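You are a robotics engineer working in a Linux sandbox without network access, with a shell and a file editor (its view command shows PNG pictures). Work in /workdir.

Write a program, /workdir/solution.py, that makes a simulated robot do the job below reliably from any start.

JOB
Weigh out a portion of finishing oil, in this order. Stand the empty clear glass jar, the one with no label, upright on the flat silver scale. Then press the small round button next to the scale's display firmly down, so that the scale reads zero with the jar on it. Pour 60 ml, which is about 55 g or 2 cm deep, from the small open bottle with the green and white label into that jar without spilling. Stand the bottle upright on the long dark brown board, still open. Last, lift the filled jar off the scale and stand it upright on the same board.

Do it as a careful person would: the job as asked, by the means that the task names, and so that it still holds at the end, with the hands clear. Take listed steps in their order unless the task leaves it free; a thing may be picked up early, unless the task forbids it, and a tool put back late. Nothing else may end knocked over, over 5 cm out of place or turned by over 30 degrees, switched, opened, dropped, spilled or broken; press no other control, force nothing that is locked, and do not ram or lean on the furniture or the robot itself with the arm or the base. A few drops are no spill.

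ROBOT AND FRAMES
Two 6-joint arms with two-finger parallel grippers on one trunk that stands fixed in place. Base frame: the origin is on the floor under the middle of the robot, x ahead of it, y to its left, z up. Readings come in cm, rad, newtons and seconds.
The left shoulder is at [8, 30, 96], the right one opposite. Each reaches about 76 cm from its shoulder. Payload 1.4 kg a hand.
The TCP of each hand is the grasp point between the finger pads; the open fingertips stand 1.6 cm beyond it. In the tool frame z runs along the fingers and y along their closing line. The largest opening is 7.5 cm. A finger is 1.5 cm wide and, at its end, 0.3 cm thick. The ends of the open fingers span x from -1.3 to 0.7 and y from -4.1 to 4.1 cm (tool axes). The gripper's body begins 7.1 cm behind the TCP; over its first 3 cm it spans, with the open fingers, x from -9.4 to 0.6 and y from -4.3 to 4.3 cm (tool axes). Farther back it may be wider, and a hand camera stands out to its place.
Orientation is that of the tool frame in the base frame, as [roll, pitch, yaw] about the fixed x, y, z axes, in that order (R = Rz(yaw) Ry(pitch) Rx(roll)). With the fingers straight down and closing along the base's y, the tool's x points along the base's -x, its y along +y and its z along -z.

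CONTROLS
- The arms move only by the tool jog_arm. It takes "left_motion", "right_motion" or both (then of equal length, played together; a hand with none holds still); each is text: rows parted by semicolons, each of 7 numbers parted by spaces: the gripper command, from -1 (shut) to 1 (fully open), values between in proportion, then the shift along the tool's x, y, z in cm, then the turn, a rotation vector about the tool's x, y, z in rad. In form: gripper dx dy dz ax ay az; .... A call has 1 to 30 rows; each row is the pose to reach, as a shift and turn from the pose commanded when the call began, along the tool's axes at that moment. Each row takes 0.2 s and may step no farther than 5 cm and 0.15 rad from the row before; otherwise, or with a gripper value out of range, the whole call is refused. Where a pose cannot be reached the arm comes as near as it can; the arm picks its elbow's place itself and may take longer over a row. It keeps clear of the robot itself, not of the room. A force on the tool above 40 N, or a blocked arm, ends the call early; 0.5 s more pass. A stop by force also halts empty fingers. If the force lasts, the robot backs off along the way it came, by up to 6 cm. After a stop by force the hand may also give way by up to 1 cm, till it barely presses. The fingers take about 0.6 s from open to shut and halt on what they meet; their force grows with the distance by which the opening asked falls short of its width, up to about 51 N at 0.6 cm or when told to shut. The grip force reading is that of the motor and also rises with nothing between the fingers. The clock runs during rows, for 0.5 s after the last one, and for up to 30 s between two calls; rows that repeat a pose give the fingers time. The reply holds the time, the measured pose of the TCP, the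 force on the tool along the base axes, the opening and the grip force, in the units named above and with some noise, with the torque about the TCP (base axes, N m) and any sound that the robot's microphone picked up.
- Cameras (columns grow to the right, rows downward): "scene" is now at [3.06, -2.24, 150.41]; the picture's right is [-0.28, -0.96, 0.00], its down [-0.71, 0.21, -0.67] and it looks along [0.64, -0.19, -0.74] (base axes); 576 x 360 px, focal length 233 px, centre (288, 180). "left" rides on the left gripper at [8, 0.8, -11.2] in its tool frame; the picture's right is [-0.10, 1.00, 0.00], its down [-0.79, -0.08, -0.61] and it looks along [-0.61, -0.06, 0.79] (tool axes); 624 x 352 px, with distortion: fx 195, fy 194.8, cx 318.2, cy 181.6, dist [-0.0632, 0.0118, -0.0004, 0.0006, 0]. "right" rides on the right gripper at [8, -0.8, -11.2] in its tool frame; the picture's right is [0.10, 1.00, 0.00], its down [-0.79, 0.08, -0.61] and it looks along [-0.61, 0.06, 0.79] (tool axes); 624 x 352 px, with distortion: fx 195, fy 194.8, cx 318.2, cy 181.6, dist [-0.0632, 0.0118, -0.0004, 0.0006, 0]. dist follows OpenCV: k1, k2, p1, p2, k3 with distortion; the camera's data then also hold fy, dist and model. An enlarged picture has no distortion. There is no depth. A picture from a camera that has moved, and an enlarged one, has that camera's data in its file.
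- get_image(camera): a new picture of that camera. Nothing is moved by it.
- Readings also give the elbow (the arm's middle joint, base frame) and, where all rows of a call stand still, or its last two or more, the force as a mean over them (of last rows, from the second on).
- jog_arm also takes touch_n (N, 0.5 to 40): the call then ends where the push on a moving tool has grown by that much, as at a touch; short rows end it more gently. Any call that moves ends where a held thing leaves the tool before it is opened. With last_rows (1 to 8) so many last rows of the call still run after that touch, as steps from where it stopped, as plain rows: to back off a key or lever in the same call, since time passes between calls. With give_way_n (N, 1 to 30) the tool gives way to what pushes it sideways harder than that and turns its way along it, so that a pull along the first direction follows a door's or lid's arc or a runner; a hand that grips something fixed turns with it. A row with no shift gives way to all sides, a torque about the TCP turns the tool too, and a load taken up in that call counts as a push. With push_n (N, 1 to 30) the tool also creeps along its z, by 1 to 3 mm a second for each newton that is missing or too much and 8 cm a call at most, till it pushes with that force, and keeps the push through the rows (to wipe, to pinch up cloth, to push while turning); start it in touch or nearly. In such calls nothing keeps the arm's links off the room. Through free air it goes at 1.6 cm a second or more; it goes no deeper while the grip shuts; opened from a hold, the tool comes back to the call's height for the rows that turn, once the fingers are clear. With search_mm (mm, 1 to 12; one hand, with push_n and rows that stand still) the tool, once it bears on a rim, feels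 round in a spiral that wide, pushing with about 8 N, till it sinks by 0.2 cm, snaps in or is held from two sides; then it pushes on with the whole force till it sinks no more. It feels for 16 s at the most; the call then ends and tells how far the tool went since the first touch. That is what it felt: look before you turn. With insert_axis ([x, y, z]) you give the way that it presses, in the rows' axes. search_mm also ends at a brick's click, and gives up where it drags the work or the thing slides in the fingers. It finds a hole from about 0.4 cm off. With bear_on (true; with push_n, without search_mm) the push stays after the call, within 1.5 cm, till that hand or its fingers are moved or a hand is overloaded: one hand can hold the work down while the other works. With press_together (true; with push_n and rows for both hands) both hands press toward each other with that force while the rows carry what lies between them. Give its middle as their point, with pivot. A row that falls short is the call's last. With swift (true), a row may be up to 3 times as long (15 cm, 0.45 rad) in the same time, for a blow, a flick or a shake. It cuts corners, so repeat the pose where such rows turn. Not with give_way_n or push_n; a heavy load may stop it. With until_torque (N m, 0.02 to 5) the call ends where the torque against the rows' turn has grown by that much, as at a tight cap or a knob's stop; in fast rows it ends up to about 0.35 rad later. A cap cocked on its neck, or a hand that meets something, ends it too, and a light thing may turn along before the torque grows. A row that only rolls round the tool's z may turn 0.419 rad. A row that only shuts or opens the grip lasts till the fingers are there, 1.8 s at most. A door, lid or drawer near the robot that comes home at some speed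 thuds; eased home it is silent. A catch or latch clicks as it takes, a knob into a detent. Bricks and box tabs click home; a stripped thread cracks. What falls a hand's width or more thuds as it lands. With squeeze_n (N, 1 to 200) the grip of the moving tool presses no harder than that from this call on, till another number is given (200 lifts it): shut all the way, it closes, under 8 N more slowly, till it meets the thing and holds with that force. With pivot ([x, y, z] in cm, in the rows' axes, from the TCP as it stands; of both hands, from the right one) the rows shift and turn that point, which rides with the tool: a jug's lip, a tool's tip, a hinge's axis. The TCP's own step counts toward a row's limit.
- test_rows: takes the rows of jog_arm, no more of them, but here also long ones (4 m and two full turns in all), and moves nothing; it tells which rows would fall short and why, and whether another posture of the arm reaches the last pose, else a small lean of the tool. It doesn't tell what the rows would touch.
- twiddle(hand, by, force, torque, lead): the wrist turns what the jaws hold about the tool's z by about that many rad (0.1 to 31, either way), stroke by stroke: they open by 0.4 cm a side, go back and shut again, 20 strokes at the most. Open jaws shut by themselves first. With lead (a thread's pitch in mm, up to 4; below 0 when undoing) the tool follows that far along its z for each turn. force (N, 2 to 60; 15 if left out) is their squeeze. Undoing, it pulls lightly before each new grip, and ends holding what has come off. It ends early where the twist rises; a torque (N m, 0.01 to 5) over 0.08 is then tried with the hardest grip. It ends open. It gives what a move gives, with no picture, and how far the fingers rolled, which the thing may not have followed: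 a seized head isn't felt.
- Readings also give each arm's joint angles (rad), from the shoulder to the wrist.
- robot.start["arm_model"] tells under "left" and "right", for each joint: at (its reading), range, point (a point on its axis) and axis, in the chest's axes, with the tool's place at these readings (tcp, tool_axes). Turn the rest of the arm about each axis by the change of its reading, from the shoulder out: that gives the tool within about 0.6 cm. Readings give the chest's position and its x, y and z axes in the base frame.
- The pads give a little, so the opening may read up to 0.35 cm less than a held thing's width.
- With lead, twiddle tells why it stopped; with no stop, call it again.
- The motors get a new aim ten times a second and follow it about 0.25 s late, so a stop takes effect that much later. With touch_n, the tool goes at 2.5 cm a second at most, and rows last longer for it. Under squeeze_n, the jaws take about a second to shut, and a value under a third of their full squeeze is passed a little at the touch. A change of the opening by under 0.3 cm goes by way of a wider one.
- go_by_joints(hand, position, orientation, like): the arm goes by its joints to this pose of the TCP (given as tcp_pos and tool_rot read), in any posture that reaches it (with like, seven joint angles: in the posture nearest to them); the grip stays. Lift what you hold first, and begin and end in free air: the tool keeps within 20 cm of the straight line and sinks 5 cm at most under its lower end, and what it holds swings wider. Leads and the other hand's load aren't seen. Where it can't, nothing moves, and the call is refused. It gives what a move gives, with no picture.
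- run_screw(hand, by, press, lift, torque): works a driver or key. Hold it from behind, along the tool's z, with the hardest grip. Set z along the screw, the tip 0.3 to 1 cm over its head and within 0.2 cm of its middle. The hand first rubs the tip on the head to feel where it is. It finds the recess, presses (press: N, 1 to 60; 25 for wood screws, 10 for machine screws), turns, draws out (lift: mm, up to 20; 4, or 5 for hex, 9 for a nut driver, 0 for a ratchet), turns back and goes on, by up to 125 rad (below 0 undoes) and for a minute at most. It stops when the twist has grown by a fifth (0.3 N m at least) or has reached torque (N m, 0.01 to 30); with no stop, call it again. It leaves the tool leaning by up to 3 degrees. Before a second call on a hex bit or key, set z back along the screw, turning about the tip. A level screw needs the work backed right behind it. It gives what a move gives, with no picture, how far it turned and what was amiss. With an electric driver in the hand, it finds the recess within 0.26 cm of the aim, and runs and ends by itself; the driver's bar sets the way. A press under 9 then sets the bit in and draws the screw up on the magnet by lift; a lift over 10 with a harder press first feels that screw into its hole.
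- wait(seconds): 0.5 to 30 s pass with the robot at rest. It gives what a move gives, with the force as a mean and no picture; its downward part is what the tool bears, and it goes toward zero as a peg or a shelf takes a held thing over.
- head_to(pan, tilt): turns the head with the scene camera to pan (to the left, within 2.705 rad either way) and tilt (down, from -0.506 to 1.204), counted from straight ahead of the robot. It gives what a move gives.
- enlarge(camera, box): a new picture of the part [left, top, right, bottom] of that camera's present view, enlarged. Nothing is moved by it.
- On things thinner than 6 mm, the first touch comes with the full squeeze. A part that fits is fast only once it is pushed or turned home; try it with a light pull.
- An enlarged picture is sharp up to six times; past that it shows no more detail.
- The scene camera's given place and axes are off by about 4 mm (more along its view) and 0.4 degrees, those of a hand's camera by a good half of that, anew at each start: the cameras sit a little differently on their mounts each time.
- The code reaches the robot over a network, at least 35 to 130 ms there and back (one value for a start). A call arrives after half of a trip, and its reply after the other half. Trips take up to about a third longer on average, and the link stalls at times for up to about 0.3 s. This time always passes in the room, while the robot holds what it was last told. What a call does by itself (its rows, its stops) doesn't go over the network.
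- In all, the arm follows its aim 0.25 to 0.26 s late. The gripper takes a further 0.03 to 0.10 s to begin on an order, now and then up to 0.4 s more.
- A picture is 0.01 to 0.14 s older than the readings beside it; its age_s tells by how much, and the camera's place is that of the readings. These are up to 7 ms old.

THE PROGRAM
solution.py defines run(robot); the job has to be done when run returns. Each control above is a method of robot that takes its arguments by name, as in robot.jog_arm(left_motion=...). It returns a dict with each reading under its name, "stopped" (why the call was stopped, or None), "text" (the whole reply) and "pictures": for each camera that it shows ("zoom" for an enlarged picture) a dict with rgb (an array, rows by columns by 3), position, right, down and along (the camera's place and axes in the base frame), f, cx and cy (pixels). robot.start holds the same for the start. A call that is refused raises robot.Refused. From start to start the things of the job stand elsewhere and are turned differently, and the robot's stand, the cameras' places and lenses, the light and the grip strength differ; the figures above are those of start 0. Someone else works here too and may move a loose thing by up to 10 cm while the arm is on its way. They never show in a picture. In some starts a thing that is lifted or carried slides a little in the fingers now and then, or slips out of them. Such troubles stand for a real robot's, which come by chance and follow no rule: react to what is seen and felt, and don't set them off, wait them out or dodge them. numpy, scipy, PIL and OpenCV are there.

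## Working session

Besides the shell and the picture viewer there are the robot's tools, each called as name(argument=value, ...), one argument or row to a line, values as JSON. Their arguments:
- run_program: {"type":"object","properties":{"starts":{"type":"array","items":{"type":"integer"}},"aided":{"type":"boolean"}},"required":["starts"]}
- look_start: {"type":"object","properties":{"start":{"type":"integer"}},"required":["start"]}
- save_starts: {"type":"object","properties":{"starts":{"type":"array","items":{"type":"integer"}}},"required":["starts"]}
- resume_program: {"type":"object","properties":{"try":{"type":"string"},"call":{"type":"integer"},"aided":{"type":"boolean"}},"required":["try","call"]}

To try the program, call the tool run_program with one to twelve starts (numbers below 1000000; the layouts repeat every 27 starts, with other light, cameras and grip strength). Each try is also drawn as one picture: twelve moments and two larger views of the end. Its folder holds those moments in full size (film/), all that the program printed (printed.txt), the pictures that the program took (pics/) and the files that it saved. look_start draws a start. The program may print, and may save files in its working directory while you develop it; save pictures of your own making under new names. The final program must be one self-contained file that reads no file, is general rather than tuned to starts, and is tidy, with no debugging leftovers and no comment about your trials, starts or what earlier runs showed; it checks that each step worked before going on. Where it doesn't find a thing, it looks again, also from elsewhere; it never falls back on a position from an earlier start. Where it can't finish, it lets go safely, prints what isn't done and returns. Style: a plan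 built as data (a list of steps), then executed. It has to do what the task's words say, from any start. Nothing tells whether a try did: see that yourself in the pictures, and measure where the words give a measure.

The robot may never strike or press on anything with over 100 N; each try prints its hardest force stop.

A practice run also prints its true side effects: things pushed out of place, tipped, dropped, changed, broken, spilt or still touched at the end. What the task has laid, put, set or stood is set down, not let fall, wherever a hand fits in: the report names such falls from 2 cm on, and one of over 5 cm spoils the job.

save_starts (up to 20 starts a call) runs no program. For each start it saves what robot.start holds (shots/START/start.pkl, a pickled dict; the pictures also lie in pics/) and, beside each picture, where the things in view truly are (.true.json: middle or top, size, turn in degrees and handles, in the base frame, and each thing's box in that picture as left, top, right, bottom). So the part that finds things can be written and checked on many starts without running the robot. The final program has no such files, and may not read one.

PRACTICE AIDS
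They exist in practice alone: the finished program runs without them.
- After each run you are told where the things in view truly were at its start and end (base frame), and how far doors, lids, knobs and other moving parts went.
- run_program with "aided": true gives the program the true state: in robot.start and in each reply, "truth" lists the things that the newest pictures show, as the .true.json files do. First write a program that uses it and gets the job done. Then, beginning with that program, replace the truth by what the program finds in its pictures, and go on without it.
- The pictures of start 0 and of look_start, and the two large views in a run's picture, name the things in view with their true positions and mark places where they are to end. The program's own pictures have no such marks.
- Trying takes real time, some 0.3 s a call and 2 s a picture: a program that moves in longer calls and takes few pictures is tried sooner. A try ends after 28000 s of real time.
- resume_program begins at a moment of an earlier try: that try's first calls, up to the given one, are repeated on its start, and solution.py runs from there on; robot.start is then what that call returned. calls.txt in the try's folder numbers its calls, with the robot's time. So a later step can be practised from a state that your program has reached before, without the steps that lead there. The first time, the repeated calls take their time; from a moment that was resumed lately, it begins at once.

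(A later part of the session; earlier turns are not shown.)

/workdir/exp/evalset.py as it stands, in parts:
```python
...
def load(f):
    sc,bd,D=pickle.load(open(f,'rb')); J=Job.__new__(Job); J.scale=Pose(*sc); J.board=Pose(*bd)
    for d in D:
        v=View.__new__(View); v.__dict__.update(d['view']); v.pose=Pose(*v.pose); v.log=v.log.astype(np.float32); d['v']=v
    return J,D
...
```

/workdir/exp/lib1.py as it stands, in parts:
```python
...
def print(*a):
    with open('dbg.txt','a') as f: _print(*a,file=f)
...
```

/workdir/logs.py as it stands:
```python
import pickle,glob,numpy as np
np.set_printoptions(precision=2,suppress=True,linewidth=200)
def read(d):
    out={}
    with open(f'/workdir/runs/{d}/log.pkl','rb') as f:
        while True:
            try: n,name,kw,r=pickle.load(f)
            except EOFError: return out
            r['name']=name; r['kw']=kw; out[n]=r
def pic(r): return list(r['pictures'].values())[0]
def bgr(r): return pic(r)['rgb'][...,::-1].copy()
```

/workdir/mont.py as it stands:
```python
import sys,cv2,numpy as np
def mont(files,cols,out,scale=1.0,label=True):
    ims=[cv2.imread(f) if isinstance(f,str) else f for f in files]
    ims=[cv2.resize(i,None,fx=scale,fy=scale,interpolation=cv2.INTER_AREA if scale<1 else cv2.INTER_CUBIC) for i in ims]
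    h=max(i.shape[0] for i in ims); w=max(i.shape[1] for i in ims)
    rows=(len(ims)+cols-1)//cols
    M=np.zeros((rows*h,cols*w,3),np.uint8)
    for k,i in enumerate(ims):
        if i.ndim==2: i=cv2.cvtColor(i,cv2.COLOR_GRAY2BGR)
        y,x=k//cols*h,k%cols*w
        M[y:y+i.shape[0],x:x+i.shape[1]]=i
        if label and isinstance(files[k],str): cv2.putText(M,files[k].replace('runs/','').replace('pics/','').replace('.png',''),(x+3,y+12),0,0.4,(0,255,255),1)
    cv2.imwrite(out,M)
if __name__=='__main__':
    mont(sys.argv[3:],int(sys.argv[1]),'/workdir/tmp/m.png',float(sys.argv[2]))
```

```bash
cd /workdir && cat src/f_job.py src/z_plan.py
```

```text
# ---------------------------------------------------------------- the job

class Job:
    """What is known of the bench, and the actions that the plan is made of."""

    CARRY_Z = BENCH_Z + 3.8

    def __init__(self, robot):
        self.link = Link(robot)
        self.head = Head(self.link)
        self.arms = {hand: Arm(self.link, hand) for hand in SIDE}
        self.jar, self.bottle = make_jar(), make_bottle()
        self.bench = self.scale = self.board = None

    # ------------------------------------------------------------ where things are

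    def slabs(self):
        return [(pose, np.array(size)) for pose, size in ((self.scale, SCALE_SIZE), (self.board, BOARD_SIZE)) if pose]

    def ground(self, points):
        """The points, lowered or raised onto the bench, the scale or the board."""
        points = np.array(points, float)
        points[..., 2] = BENCH_Z
        for pose, size in self.slabs():
            points[..., 2] += size[2] * np.all(np.abs(pose.local(points)[..., :2]) < size[:2] / 2, -1)
        return points

    def look_over_bench(self):
        self.head.turn()
        survey = self.head.survey()
        self.bench = BenchGrain(survey)
        self.scale = find_slab(survey, SCALE_SIZE, scale_colour)
        self.board = find_slab(survey, BOARD_SIZE, board_colour)
        if not (self.scale and self.board):
            raise Trouble("the scale or the board is not to be seen")
        note("scale", self.scale.apply(PAN_AT), bearing(self.scale.R[:, 0]) / DEG, "board", self.board.p, bearing(self.board.R[:, 0]) / DEG)
        for vessel in (self.jar, self.bottle):
            vessel.foot = vessel.search(survey, self.ground(plane([58, -8, 0], 23, 50, 0.3)))

    def locate(self, vessel):
        if vessel.foot is not None:
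            view = self.head.close_up(vessel.foot + UP * vessel.height / 2)
            vessel.foot = vessel.search(view, self.ground(plane(vessel.foot, 5, 5, 0.3)))
        if vessel.foot is None:
            self.rest_arms()
            vessel.foot = vessel.search(self.head.survey(), self.ground(plane([58, -8, 0], 23, 50, 0.3)))
        if vessel.foot is None:
            raise Trouble(f"the {vessel.name} is not to be seen")

    def sight(self, arm, vessel):
        """Where the hand's own camera sees the vessel."""
        view = arm.look(vessel.foot + UP * vessel.height / 2, 11.0 / vessel.height + 0.35)
        foot = vessel.search(view, plane(vessel.foot, 0.9, 0.9, 0.3))
        if foot is None:
            raise Trouble(f"the {vessel.name} is no longer where it was")
        return foot

    # ------------------------------------------------------------ getting about

    def room(self, arm, pose, beside=None):
        """How far the hand at that pose is from the nearest thing, leaving out the one it is at."""
        points = pose.apply(arm.outline())
        gaps = [points[:, 2] - np.maximum(self.ground(points)[:, 2], BENCH_Z + 0.5)]
        if arm.held:
            points = np.r_[points, (pose @ arm.grip).apply(arm.held.surface)]
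        for vessel in (self.jar, self.bottle):
            if vessel not in (beside, arm.held) and vessel.foot is not None:
                away = points - vessel.foot
                gaps.append(np.maximum(norm(away[:, :2]) - vessel.radius, away[:, 2] - vessel.height) - 0.7)
        return np.concatenate(gaps).min()

    def passable(self, arm, poses, margin, beside=None):
        return all(arm.reaches(pose) and self.room(arm, pose, beside) > margin
                   for pose in subdivide(poses, 1.5, 0.1))

    def travel(self, arm, goal):
        """Take an empty hand to a pose, over whatever stands in between."""
        start = arm.pose()
        margin = min(2.5, self.room(arm, start), self.room(arm, goal)) - 0.3
        for up, back in ((0, 0), (6, 2), (12, 4), (12, 10), (18, 12)):
            way = [end.shifted(up * UP - back * heading(arm.facing(end.p))) for end in (start, goal)]
            if self.passable(arm, [start, *way, goal], margin):
                return arm.go(*(way if up else []), goal)
        raise Trouble(f"the {arm.hand} hand finds no free way")

    def raise_arms(self):
        for arm in self.arms.values():
            arm.go(arm.pose().shifted([-3, 0, 9]), arm.rest)

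    def rest_arms(self):
        for arm in self.arms.values():
            if not arm.held and norm(arm.pose().p - arm.rest.p) > 4:
                self.travel(arm, arm.rest)

    def recover(self):
        for arm in self.arms.values():
            arm.look()  # note
            if arm.held and abs(arm.reading("gripper_width") - arm.held.grip_width) > 1:
                self.head.close_up(arm.pose().p)  # note
                arm.held.foot = self.ground((arm.pose() @ arm.grip).p)
                self.let_go(arm)
            elif not arm.held and arm.pose().p[2] < 103:
                pose = arm.pose()
                arm.go(pose.shifted(-9 * pose.R[:, 2]), pace=0.5)
        self.rest_arms()

    def check_hand(self, hand):
        """Look at bare bench from a few sides, to learn where the hand really is."""
        arm = self.arms[hand]
        good = 0
        for i, (x, y, azimuth, dip) in enumerate(((50, 46, 10, 55), (58, 42, 0, 40), (64, 40, 25, 35), (55, 50, -15, 50))):
            self.travel(arm, Pose(np.array([x, y * arm.side, 104.0]), aim(azimuth * DEG * arm.side, dip * DEG)))
            if i == 0:
                arm.find_fingertips([arm.look(), arm.whole])
            good += arm.take_bearings(self.bench)
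            if good == 3:
                return
        if good < 2:
            raise Trouble(f"the {hand} hand's camera cannot make out the bench")

    # ------------------------------------------------------------ picking up and setting down

    def hold_for(self, arm, vessel, foot, dip):
        """A pose of the hand on the vessel standing at foot that it can get into and out of, or None."""
        for turn in (0, 10, -10, 20, -20, 32, -32):
            base = standing(foot, arm.facing(foot) + turn * DEG * arm.side)
            hold = base @ vessel.grip(dip)
            way = [hold.shifted(3 * UP), hold, hold.shifted(-7 * base.R[:, 0])]
            if self.passable(arm, way, 0.7, vessel):
                return hold
        return None

    def spots(self, vessel, support):
        """Places for the vessel's foot on the scale or the board, the best first."""
        if support == "scale":
            pan, left = self.scale.apply(PAN_AT), self.arms["left"]
            nearer = np.clip(norm((pan - left.kinematics.root)[:2]) - 66.5, 0, 3.6)
            return [pan - nearer * heading(left.facing(pan))]
        along = (6, 4, 2, 0, -1.5) if vessel is self.bottle else (-6, -8, -10, -11, 6, 9)
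        spots = [self.board.apply([x, 0, 0]) for x in along]
        if vessel is self.jar:
            spots.sort(key=lambda spot: -min(norm(spot - self.bottle.foot), 11.0))
        return spots

    def pick_up(self, arm, vessel, support):
        self.locate(vessel)
        dip = next((d for d in vessel.dips if self.hold_for(arm, vessel, vessel.foot, d)
                    and any(self.hold_for(arm, vessel, spot, d) for spot in self.spots(vessel, support))), None)
        if dip is None:
            raise Trouble(f"the {vessel.name} cannot be reached")
        hold = self.hold_for(arm, vessel, vessel.foot, dip)
        ahead = heading(bearing(hold.R[:, 2]))
        note("pick", vessel.name, vessel.foot, "dip", dip, "turn", (bearing(ahead) - arm.facing(vessel.foot)) / DEG)
        arm.jaws = 1.0
        self.travel(arm, hold.shifted(5 * UP - 9 * ahead))
        arm.take_bearings(self.bench)
        seen = self.sight(arm, vessel)
        note("seen", (seen - vessel.foot) @ rot(UP * bearing(ahead)))
        arm.go(hold.shifted(vessel.peek * UP - 6 * ahead), pace=0.5)
        self.link.call("wait", seconds=0.5)
        seen = self.sight(arm, vessel)
        note("seen", (seen - vessel.foot) @ rot(UP * bearing(ahead)))
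        error = seen - vessel.foot
        hold = hold.shifted(error - 0.5 * (error @ ahead) * ahead)
        arm.go(hold.shifted(-6 * ahead), hold.shifted(-3.3 * ahead), pace=0.4)
        arm.settle(hold.shifted(-3.3 * ahead), [0.25, 0.07, 0.25])
        arm.go(hold, pace=0.3)
        arm.settle(hold, 0.2)
        arm.set_jaws(-1.0, squeeze_n=15)
        arm.set_jaws(-1.0, squeeze_n=200)
        if abs(arm.reading("gripper_width") - vessel.grip_width) > 0.4:
            self.let_go(arm)
            raise Trouble(f"the fingers missed the {vessel.name}")
        arm.held, arm.grip = vessel, arm.pose().inverse() @ hold @ vessel.grip(dip).inverse()
        arm.look()  # note
        arm.go(hold.shifted(UP * (self.CARRY_Z - vessel.foot[2])), pace=0.3)

    def let_go(self, arm):
        arm.set_jaws(1.0)
        arm.held = None
        pose = arm.pose()
        arm.go(pose.shifted(-4 * pose.R[:, 2]), pose.shifted(2 * UP - 9 * pose.R[:, 2]), pace=0.4)

    def set_down(self, arm, support):
        vessel = arm.held
        start = arm.pose()
        for spot, turn in product(self.spots(vessel, support), (0, 10, -10, 20, -20, 32, -32)):
            base = standing(spot, arm.facing(spot) + turn * DEG * arm.side)
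            down = base @ arm.grip.inverse()
            above = down.shifted(UP * (self.CARRY_Z - spot[2]))
            if self.passable(arm, [start, above, down, down.shifted(-8 * down.R[:, 2])], 0.5):
                break
        else:
            raise Trouble(f"there is no free place on the {support}")
        note("set down", spot, turn)
        arm.go(above, pace=0.6)
        arm.look()  # note
        arm.go(down.shifted(0.7 * UP), pace=0.3)
        for drop in np.arange(-0.35, 3.0, 0.35):
            arm.go(down.shifted(-drop * UP), touching=True)
            if arm.pose().p[2] - down.p[2] + drop > 0.7:
                break
        vessel.foot = self.ground((arm.pose() @ arm.grip).p)
        self.let_go(arm)

    def stand_on(self, hand, thing, support):
        arm, vessel = self.arms[hand], getattr(self, thing)
        if not arm.held:
            self.pick_up(arm, vessel, support)
        self.set_down(arm, support)
        self.rest_arms()
        meant = vessel.foot
        self.locate(vessel)
        note("stands", vessel.foot, vessel.foot - meant)

    # ------------------------------------------------------------ the scale

    def watch_scale(self, arm):
        self.travel(arm, self.scale @ Pose(np.array([-4.0, -15.0, 9.0]), aim(20 * DEG, 58 * DEG)))

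    def grams(self, arm):
        display = self.scale @ standing(DISPLAY_AT)
        value = read_grams(arm.look(display.p, 3.0), display)
        if value is None:
            value = read_grams(self.head.close_up(display.p), display)
        note("grams", value, self.link.readings["clock"])
        return value

    def zero_scale(self, hand):
        arm = self.arms[hand]
        button = self.scale.apply(BUTTON_AT)
        axes = aim(arm.facing(button), 60 * DEG)
        touch = Pose(button - axes @ [0.2, 0, 1.6], axes)
        arm.jaws = -1.0
        self.travel(arm, touch.shifted(7 * UP))
        arm.take_bearings(self.bench)
        self.grams(arm)
        seen = find_button(arm.look(button, 2.0), button)
        note("button", seen, button)
        arm.go(touch.shifted(1.2 * UP), pace=0.5)
        arm.settle(touch.shifted(1.2 * UP), 0.15)
        for depth in (0, 0.6, 1.2, 1.8):
            arm.go(touch.shifted(-depth * UP), touching=True)
            note(self.link.readings.get("heard"))
        arm.look(button, 2.0)  # note
        arm.go(touch.shifted(5 * UP), pace=0.5)
        self.watch_scale(arm)
        if self.grams(arm) != 0:
            raise Trouble("the scale does not read zero")

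    # ------------------------------------------------------------ pouring

    def pouring_pose(self, arm, roll, tilt):
        """The hand's pose with the bottle tipped by tilt (degrees) to the right, its lip low over the jar.

        roll (degrees) raises the wrist round the bottle's axis, which keeps the fingers off the jar.
        """
        level = rot(UP * (arm.facing(self.jar.foot) + 4 * DEG))
        tipped = level @ rot([tilt * DEG, 0, 0])
        tilts = (0, 30, 55, 75, 95)
        lip = self.jar.foot + level @ [np.interp(tilt, tilts, (-4, -3, -0.7, 0, 0)),
                                       np.interp(tilt, tilts, (11, 5.5, 1.3, 0.7, 0.5)), self.jar.height + 2.2]
        roll = np.interp(tilt, (15, 70), (0, roll)) * DEG
        bottle = Pose(lip - tipped @ [0, -1.2, self.bottle.height], tipped @ rot(-UP * roll))
        hand = bottle @ arm.grip.inverse()
        points = np.r_[bottle.apply(self.bottle.surface), hand.apply(arm.outline())] - self.jar.foot
        floor = np.interp(norm(points[:, :2]), (4.7, 7.0), (self.jar.height + 1.3, 2.2))
        return hand.shifted(UP * max(0, np.max(floor - points[:, 2])))

    def pour(self, hand, watcher, grams):
        arm, other = self.arms[hand], self.arms[watcher]
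        if not arm.held:
            self.pick_up(arm, self.bottle, "board")
        self.watch_scale(other)
        for roll in (40, 35, 30, 25, 20, 15, 8, 0):
            if all(arm.reaches(self.pouring_pose(arm, roll, t)) for t in range(0, 96, 5)):
                break
        else:
            raise Trouble("the jar cannot be reached with the bottle")
        note("pour roll", roll)
        arm.go(self.pouring_pose(arm, roll, 0), pace=0.6)
        arm.go(*(self.pouring_pose(arm, roll, t) for t in range(5, 56, 5)), pace=0.8)
        for tilt in [60, 64, 67, *np.arange(70, 100, 1.0)]:
            arm.go(self.pouring_pose(arm, roll, tilt), pace=0.5)
            value = self.grams(other)
            if tilt % 4 == 0 and tilt > 70 or value:
                other.look(self.jar.foot + 8 * UP, 2.0), arm.look(), self.head.close_up(self.jar.foot + 8 * UP)
            if value:
                for _ in range(3):
                    self.link.call("wait", seconds=1.0)
                    value = self.grams(other)
            note("TILT", tilt, np.arccos((arm.pose() @ arm.grip).R[2, 2]) / DEG, value, self.link.readings["clock"])
            if value and value >= grams - 3:
                break
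        arm.go(*(self.pouring_pose(arm, roll, t) for t in np.linspace(tilt - 5, 0, 16)))
        self.grams(other)


# ---------------------------------------------------------------- the plan

Step = namedtuple("Step", "what action arguments")

PLAN = [
    Step("raise the hands", Job.raise_arms, ()),
    Step("find the things on the bench", Job.look_over_bench, ()),
    Step("check where the left hand is", Job.check_hand, ("left",)),
    Step("check where the right hand is", Job.check_hand, ("right",)),
    Step("take the hands clear", Job.rest_arms, ()),
    Step("stand the empty jar on the scale", Job.stand_on, ("right", "jar", "scale")),
    Step("zero the scale", Job.zero_scale, ("right",)),
    Step("pour the oil into the jar", Job.pour, ("left", "right", PORTION_G)),
    Step("stand the bottle on the board", Job.stand_on, ("left", "bottle", "board")),
    Step("stand the filled jar on the board", Job.stand_on, ("left", "jar", "board")),
    Step("take the hands clear", Job.rest_arms, ()),
]


def run(robot):
    job = Job(robot)
    for step in PLAN:
        note("STEP", step.what)
        for _ in range(4):
            try:
                step.action(job, *step.arguments)
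                break
            except Trouble as trouble:
                note("TROUBLE", trouble)
                job.recover()
        else:
            return
```

View /workdir/start0/pics/000_scene.png

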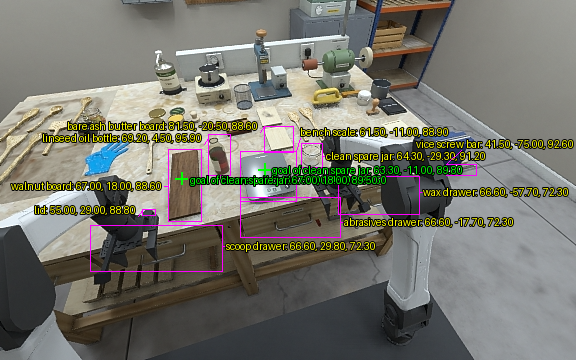

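```bash
cd /workdir && ls runs runs/* | head -60; cat d.sh; cat show.py; cat replay.py; cat dev.py; ls exp; ls shots
```

```text
runs:
002_start0
003_start0
004_start0
004_start1
004_start13
004_start15
004_start3
004_start4
004_start7
004_start9
005_start0
006_start0
007_start4
007_start7
008_start0
009_start0
010_start0
011_start1
011_start2
011_start3
011_start4
011_start5
011_start6
011_start7
011_start8

runs/002_start0:
calls.txt
film
film.png
pics
printed.txt
solution.py

runs/003_start0:
calls.txt
film
film.png
log.pkl
pics
printed.txt
solution.py

runs/004_start0:
calls.txt
film
film.png
log.pkl
pics
printed.txt
solution.py

runs/004_start1:
calls.txt
film
film.png
log.pkl
pics
printed.txt
#!/bin/bash
# d.sh run [regex]
grep -v -E "^[0-9]+ (g|digit|None|click)( |$)" runs/$1/dbg.txt | grep -E "${2:-.}" | sed -E 's/ +/ /g; s/ F \[.*//' | cut -c1-170
import sys
exec(open('/workdir/dev.py').read())
ims=[];sc=float(sys.argv[2]);L=None
for a in sys.argv[3:]:
    if '_' in a: L=read(a); continue
    r=L[int(a)]; im=bgr(r)
    if r['kw']['camera']!='scene': im=im[::-1,::-1].copy()
    cv2.putText(im,a,(5,20),0,0.7,(0,255,255),2); ims.append(im)
mont(ims,int(sys.argv[1]),'tmp/m.png',sc)
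import pickle,numpy as np,copy,sys
from logs import read
def replay(run,hook=None):
    """re-run a try's own solution.py on its log; returns log, per-call state"""
    L=read(run); ns={}; src=open(f'/workdir/runs/{run}/solution.py').read()
    exec(src[:src.index('import pickle, traceback')],ns); ns['note']=lambda *a:None; ns['print']=lambda *a:None
    S={}; J=[]; n=[0]
    if hook: hook(ns,n)
    init=ns['Job'].__init__
    def spy(self,robot): init(self,robot); J.append(self)
    ns['Job'].__init__=spy
    class R:
        start=L[0]
        class Refused(Exception): pass
        def __getattr__(s,name):
            def call(**kw):
                n[0]+=1; j=J[0]
                S[n[0]]=dict(jar=j.jar.foot,bottle=j.bottle.foot,scale=j.scale,board=j.board,**{h:dict(pose=a.pose(),cam=a.pose(a.mount),mount=a.mount,grip=a.grip,held=a.held and a.held.name) for h,a in j.arms.items()})
                assert L[n[0]]['name']==name
                return L[n[0]]
            return call
    try: ns['run'](R())
    except Exception as e: pass
    return L,S,J[0]
import glob,sys,time,pickle
sys.path.insert(0,'/workdir')
def note(*a):
    if VERBOSE: print('   #',*a)
VERBOSE=False
for _f in sorted(glob.glob('/workdir/src/[a-y]_*.py')): exec(compile(open(_f).read(),_f,'exec'))
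from logs import read,pic,bgr
from mont import mont
def truth(r,key):
    for t in r['truth']:
        if t['name'].endswith(key): return t
from replay import replay
def viewof(L,S,n):
    v=View(pic(L[n])); c=L[n]['kw']['camera']
    if c!='scene': v.pose=Pose(*S[n][c]['cam'])
    return v
def overlay(L,S,n,pts,k=2,col=(0,255,0),flip=True):
    v=viewof(L,S,n); im=cv2.resize(bgr(L[n]),None,fx=k,fy=k,interpolation=cv2.INTER_CUBIC)
    for u in v.project(pts): cv2.circle(im,tuple(int(round(x)) for x in np.clip((u+.5)*k-.5,-9999,9999)),1,col,-1)
    return im[::-1,::-1].copy() if flip and L[n]['kw']['camera']!='scene' else im
def upright(v,c,size,ppc):
    d=unit(c-v.pose.p); r=unit(np.cross(d,UP)); u=np.cross(r,d)
    w=copy(v); w.distortion=None; w.pose=Pose(v.pose.p,np.c_[r,-u,d]); w.focal=np.full(2,norm(c-v.pose.p)*ppc); w.size=np.array(size); w.centre=w.size/2
    rays=(np.stack(np.meshgrid(*map(np.arange,w.size)),-1)-w.centre)/w.focal
    return w,(np.exp(v.sample(w.pose.apply(30*np.insert(rays,2,1,-1))))-12).clip(0,255).astype(np.uint8)[...,::-1].copy()
def dots(im,w,P,col=(0,255,0)):
    for p in w.project(P): cv2.circle(im,tuple(int(round(x)) for x in np.clip(p,-9999,9999)),1,col,-1)
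    return im
cal.py
drag.py
evalset.py
glyph.py
inhand.py
jar1.py
lib0.py
lib1.py
mkset.py
moves.py
prof.py
reg.py
reg2.py
t1.py
0
1
10
11
12
13
14
15
16
2
3
4
5
6
7
8
9
```

View /workdir/runs/010_start0/film.png

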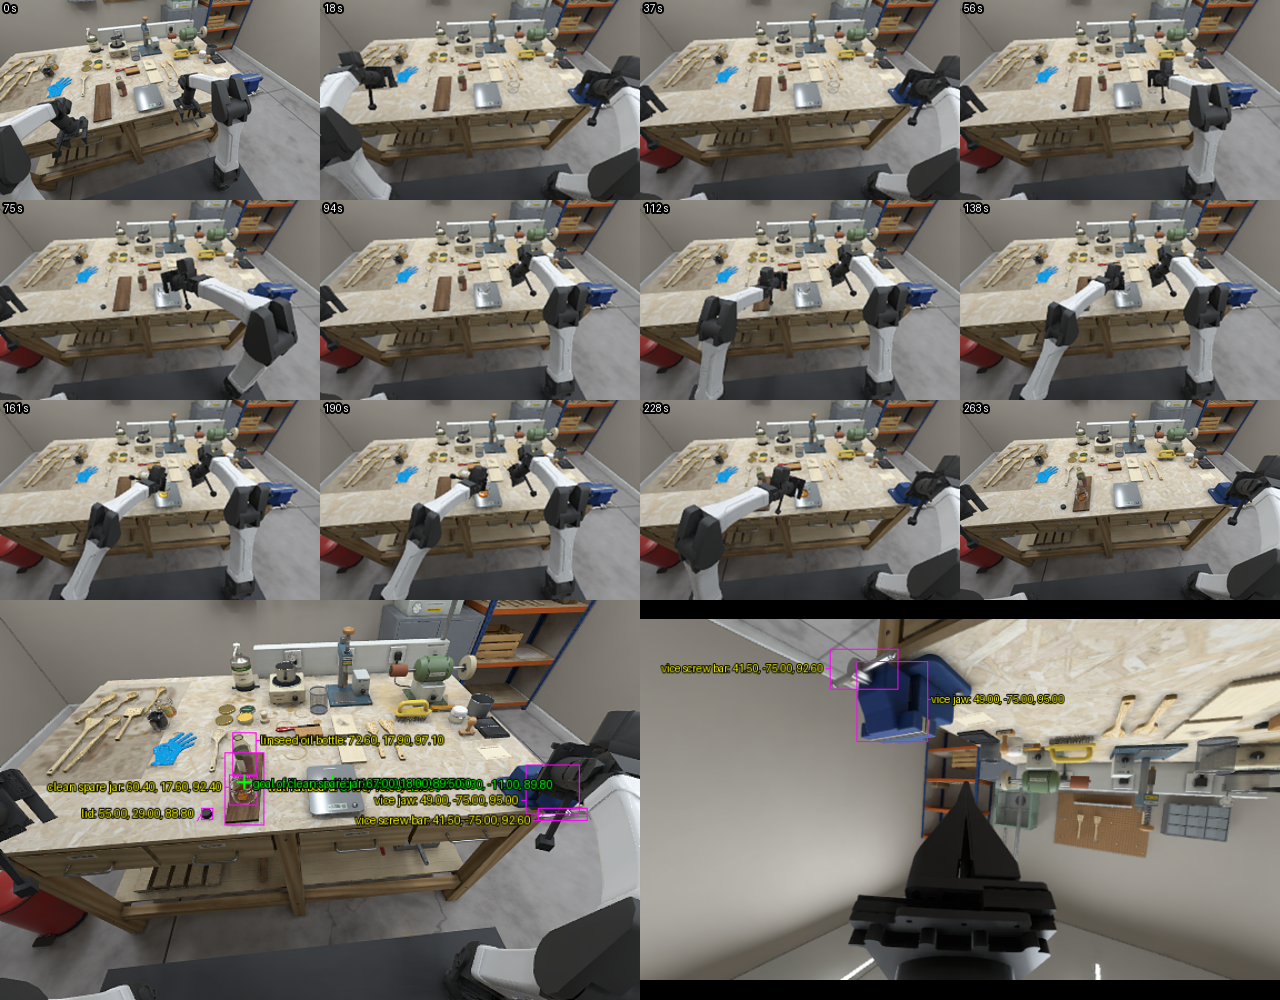

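```bash
cd /workdir && cat exp/evalset.py exp/mkset.py exp/inhand.py exp/moves.py; cat logs.py; ls tmp/set | wc -l; bash d.sh 010_start0 'STEP|TROUBLE|search|TILT|register|seen|pick|set down|stands' | head -120
```

```text
exec(open('/workdir/dev.py').read())
N=[]
def note(*a): N.append(a)
VS={'jar':make_jar(),'bottle':make_bottle()}
def load(f):
    sc,bd,D=pickle.load(open(f,'rb')); J=Job.__new__(Job); J.scale=Pose(*sc); J.board=Pose(*bd)
    for d in D:
        v=View.__new__(View); v.__dict__.update(d['view']); v.pose=Pose(*v.pose); v.log=v.log.astype(np.float32); d['v']=v
    return J,D
if __name__=='__main__':
  for f in sorted(glob.glob('tmp/set/'+(sys.argv[1] if sys.argv[1:] else '')+'*.pkl')):
    J,D=load(f); o=[]; big=0
    for d in D:
        v=d['v']; V=VS[d['name']]; t=J.ground(d['true'])
        if v.size[0]>1000:
            big+=1
            if big>2: continue
        N.clear(); V.search(v,plane(t,.3,.3,.3)); a=N[-1][3] if N else 0
        G=J.ground(plane([58,-8,0],23,50,.3)) if v.size[0]>1000 else J.ground(plane(t,11,11,.3))
        G=G[norm(G-t)>(2 if d['cam']=='scene' else 5)]; V.search(v,G); b=N[-1][3]
        s=f"{d['name'][0]}{'S' if v.size[0]>1000 else d['cam'][0]}{a*100:.0f}/{b*100:.0f}"
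        if d['cam']!='scene': V.foot=d['prior']; V.mirror_axis(v); s+=f"[{N[-1][2]:.2f} {N[-1][3]*100:.0f}]"
        o.append(s)
    print(f[8:-4],*o)
exec(open('/workdir/dev.py').read())
import os
os.makedirs('tmp/set',exist_ok=True)
for run in sys.argv[1:]:
    out=[]
    def hook(ns,n):
        se=ns['Vessel'].search
        def s(self,view,*a,**k):
            r=se(self,view,*a,**k); d=dict(view.__dict__); d['pose']=tuple(view.pose); d['log']=d['log'].astype(np.float16); out.append([n[0],self.name,d,r,self.foot]); return r
        ns['Vessel'].search=s
    L,S,J=replay(run,hook)
    for o in out:
        t=next(truth(L[m],o[1]) for m in range(o[0],-1,-1) if truth(L[m],o[1])); o.append(np.array(t['centre'])-UP*t['size'][2]/2); o.append(L[o[0]]['kw']['camera'])
    off=np.median([o[3]-o[5] for o in out if o[1]=='jar' and o[6]=='scene' and o[3] is not None],0)
    pickle.dump((tuple(J.scale),tuple(J.board),[dict(n=o[0],name=o[1],view=o[2],prior=o[4],true=o[5]+off,cam=o[6]) for o in out]),open(f'tmp/set/{run}.pkl','wb'))
exec(open('/workdir/dev.py').read())
for run in sys.argv[1:]:
    L,S,J=replay(run); last=None; print(run)
    for n in range(1,max(S)):
        for h in SIDE:
            s=S[n+1][h]
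            if not s['held']: continue
            t=truth(L[n],s['held'])
            if not t: continue
            B=Pose(*s['pose'])@Pose(*s['grip']); c=B.apply([0,0,t['size'][2]/2]); d=(np.array(t['centre'])-c)
            v=np.r_[d,(t.get('tilt',0)-np.arccos(min(1,B.R[2,2]))/DEG)/10]
            if last is None or last[0]!=(h,s['held']) or np.abs(v-last[1]).max()>0.3:
                print('  ',n,L[n]['name'][:4],h,s['held'],d,'tilt',t.get('tilt',0),round(np.arccos(min(1,B.R[2,2]))/DEG),L[n].get(h+'_gripper_width'),L[n].get(h+'_grip_force'),L[n]['stopped'] or ''); last=((h,s['held']),v)
exec(open('/workdir/dev.py').read())
for run in sys.argv[1:]:
    L,S,J=replay(run); last={}
    for n in range(1,max(S)):
        for t in L[n].get('truth',[]):
            if 'centre' not in t: continue
            c=np.array(t['centre']); k=t['name']
            held=any(S[m][h]['held'] and k.endswith(S[m][h]['held']) for h in SIDE for m in (n,))
            if k in last and not held and last[k][0]>=n-30 and norm(c-last[k][1])>0.25:
                print(run,n,L[n]['name'],[x[:-7] for x in L[n]['kw'] if 'motion' in x],k,last[k][1],'->',c,'since',last[k][0],'L',S[n+1]['left']['pose'].p.round(),'R',S[n+1]['right']['pose'].p.round())
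            last[k]=(n,c)
import pickle,glob,numpy as np
np.set_printoptions(precision=2,suppress=True,linewidth=200)
def read(d):
    out={}
    with open(f'/workdir/runs/{d}/log.pkl','rb') as f:
        while True:
            try: n,name,kw,r=pickle.load(f)
            except EOFError: return out
            r['name']=name; r['kw']=kw; out[n]=r
def pic(r): return list(r['pictures'].values())[0]
def bgr(r): return pic(r)['rgb'][...,::-1].copy()
10
0 STEP raise the hands
2 STEP find the things on the bench
11 search jar [ 64.27 -29.18 88. ] 0.44
11 search bottle [69.1 4.3 88. ] 0.49
11 STEP check where the left hand is
14 register 394 384 0.11 chi 1.3 [-0.23 -0.32 -0.19] [ 1.43 -1.36 -0.65]
16 register 281 269 0.13 chi 1.2 [-0.15 -0.02 -0.01] [0.04 0.1 0.17]
18 register 216 198 0.13 chi 1.6 [-0.13 -0.09 0.06] [-0.08 0.2 -0.05]
18 STEP check where the right hand is
21 register 440 415 0.09 chi 1.1 [ 0.08 0.01 -0.06] [-1.08 1.49 1.65]
23 register 310 272 0.09 chi 1.3 [-0.08 -0.08 0.04] [-0.3 -0.03 -0.18]
25 register 285 246 0.11 chi 1.3 [-0.01 -0.07 -0.05] [0.06 0.24 0.17]
25 STEP take the hands clear
27 STEP stand the empty jar on the scale
28 search jar [ 64.27 -29.15 88. ] 0.46
28 pick jar [ 64.27 -29.15 88. ] dip 35 turn 0.0
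30 register 181 158 0.13 chi 1.1 [-0.04 -0.02 0.03] [-0.2 -0.05 -0.07]
31 search jar [ 64.21 -29.12 88. ] 0.51
31 seen [-0.06 0.03 0. ]
34 search jar [ 64.21 -29.18 88. ] 0.5
34 seen [-0.06 -0.03 0. ]
44 set down [60.23 -8.95 89.8 ] 0
55 search jar [60.49 -8.81 89.8 ] 0.47
55 stands [60.49 -8.81 89.8 ] [ 0.03 -0.09 0. ]
55 STEP zero the scale
57 register 284 212 0.26 chi 1.6 [-0.01 -0.06 0.05] [-0.36 -0.22 0.05]
68 STEP pour the oil into the jar
69 search bottle [69.19 4.3 88. ] 0.45
69 pick bottle [69.19 4.3 88. ] dip 20 turn 0.0
71 register 20 7 0.99 chi 1.5 [-0.02 0.29 0.03] [ 0.22 -0.05 0.07]
72 search bottle [69.46 3.76 88. ] 0.79
72 seen [ 0.45 -0.4 0. ]
75 search bottle [69.52 3.88 88. ] 0.65
75 seen [ 0.46 -0.26 0. ]
92 TILT 60 59.45 0 131.5
94 TILT 64 64.21 0 133.3
96 TILT 67 67.04 0 134.8
98 TILT 70.0 69.91 0 136.3
100 TILT 71.0 70.98 0 137.5
105 TILT 72.0 72.1 0 138.8
107 TILT 73.0 72.76 0 140.3
109 TILT 74.0 74.33 0 141.6
111 TILT 75.0 75.06 0 142.7
116 TILT 76.0 75.72 0 143.9
118 TILT 77.0 77.02 0 145.4
120 TILT 78.0 78.26 0 146.7
122 TILT 79.0 79.08 0 148.0
127 TILT 80.0 79.98 0 149.2
129 TILT 81.0 81.09 0 150.8
131 TILT 82.0 81.83 0 152.0
133 TILT 83.0 82.83 0 153.3
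144 TILT 84.0 84.26 16 159.8
155 TILT 85.0 84.76 23 166.3
166 TILT 86.0 86.33 34 172.7
177 TILT 87.0 87.2 43 179.2
188 TILT 88.0 87.91 50 185.7
199 TILT 89.0 89.0 59 192.1
201 STEP stand the bottle on the board
201 set down [72.32 17.42 89.2 ] 0
214 search bottle [72.39 17.53 89.2 ] 0.49
214 stands [72.39 17.53 89.2 ] [-0.39 0.15 0. ]
214 STEP stand the filled jar on the board
215 search jar [60.49 -8.84 89.8 ] 0.35
215 pick jar [60.49 -8.84 89.8 ] dip 30 turn 0.0
217 register 65 47 0.22 chi 1.6 [ 0.08 0.22 -0.04] [ 0.4 -0.22 0.14]
218 search jar [60.58 -9.11 89.8 ] 0.32
218 seen [ 0.23 -0.17 0. ]
221 search jar [60.76 -9.05 89.8 ] 0.31
221 seen [ 0.34 -0.01 0. ]
227 set down [60.32 17.46 89.2 ] 0
239 search jar [60.09 17.18 89.2 ] 0.4
239 stands [60.09 17.18 89.2 ] [-0.6 -0.18 0. ]
239 STEP take the hands clear
```

```bash
cd /workdir && python3 - <<'E'
import json,glob,numpy as np
for s in range(17):
    f=glob.glob(f'shots/{s}/pics/*scene*.true.json')[0]
    T=json.load(open(f))
    T=T if isinstance(T,list) else T.get('things',T)
    o=[]
    for k in ('scale','jar','bottle','walnut board','lid'):
        t=next((t for t in T if t['name'].endswith(k)),None)
        o.append(f"{k[:3]} "+(f"{t['centre'][0]:5.1f},{t['centre'][1]:5.1f}" if t else '  none     ')+(f" {t.get('yaw',t.get('turn'))}" if t and k=='walnut board' else ''))
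    print(s,*o,sep=' | ')
E
python3 exp/evalset.py 010; nproc
```

```text
0 | sca  61.5,-11.0 | jar  64.3,-29.3 | bot  69.2,  4.5 | wal  67.0, 18.0 0.0 | lid  55.0, 29.0
1 | sca   none      | jar  59.5,-41.5 | bot  68.8, -1.2 | wal  74.0, 12.6 -12.0 | lid  55.0, 24.0
2 | sca  56.5, -6.0 | jar  59.1,-22.0 | bot  53.8,  7.4 | wal  66.2, 20.5 178.0 | lid  50.0, 34.0
3 | sca  51.5, -6.0 | jar  44.8,-29.4 | bot  60.3,  9.5 | wal  53.8, 23.6 -174.0 | lid   none     
4 | sca  51.5, -6.0 | jar  46.3,-21.4 | bot  48.5, 12.4 | wal  57.0, 23.0 0.0 | lid   none     
5 | sca   none      | jar  60.1,-38.1 | bot  62.3,  2.7 | wal  66.8, 17.0 8.0 | lid  55.0, 29.0
6 | sca  56.5,-11.0 | jar  51.1,-31.1 | bot  50.1,  4.2 | wal  56.8, 15.7 178.0 | lid  50.0, 29.0
7 | sca  56.5, -6.0 | jar  62.8,-31.1 | bot  65.5, 10.0 | wal  57.6, 21.7 3.0 | lid  50.0, 34.0
8 | sca  56.5,-11.0 | jar  62.3,-26.2 | bot  63.0,  2.8 | wal  67.9, 19.2 -176.0 | lid  50.0, 29.0
9 | sca   none      | jar  48.5,-36.5 | bot  43.6,  2.6 | wal  49.6, 18.5 -171.0 | lid  45.0, 29.0
10 | sca   none      | jar  65.6,-34.4 | bot  60.7, -0.3 | wal  65.2, 11.9 179.0 | lid  55.0, 24.0
11 | sca  56.5, -6.0 | jar  55.2,-28.2 | bot  60.2, 11.3 | wal  64.5, 23.7 171.0 | lid  50.0, 34.0
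12 | sca  61.5,-11.0 | jar  64.2,-31.0 | bot  65.9,  3.2 | wal  73.0, 18.3 178.0 | lid  55.0, 29.0
13 | sca  61.5, -6.0 | jar  67.3,-27.0 | bot  53.0,  9.0 | wal  68.8, 19.6 -180.0 | lid   none     
14 | sca  61.5,-16.0 | jar  58.7,-34.4 | bot  62.4,  2.2 | wal  70.7, 14.6 2.0 | lid  55.0, 24.0
15 | sca  51.5, -6.0 | jar  48.4,-28.3 | bot  45.0,  7.2 | wal  59.8, 19.8 -2.0 | lid   none     
16 | sca  61.5, -6.0 | jar  56.0,-23.3 | bot  59.9,  6.8 | wal  67.8, 20.1 176.0 | lid   none     
010_start0 jS41/16 bS46/19 js45/17 jr48/21[0.04 45] jr23/14[0.04 28] js35/17 bs44/20 bl49/15[-0.44 28] bl85/22[-0.32 26] bs50/21 js28/14 jl32/19[-0.04 27] jl22/18[0.00 20] js36/16
2
```

```bash
cd /workdir && python3 show.py 3 0.85 010_start0 215 218 221 239 103 105 196 198 214
```

```text
Traceback (most recent call last):
  File "/workdir/show.py", line 6, in <module>
    r=L[int(a)]; im=bgr(r)
                    ~~~^^^
  File "/workdir/logs.py", line 11, in bgr
    def bgr(r): return pic(r)['rgb'][...,::-1].copy()
                       ~~~^^^
  File "/workdir/logs.py", line 10, in pic
    def pic(r): return list(r['pictures'].values())[0]
                       ~~~~~~~~~~~~~~~~~~~~~~~~~~~~^^^
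IndexError: list index out of range
```

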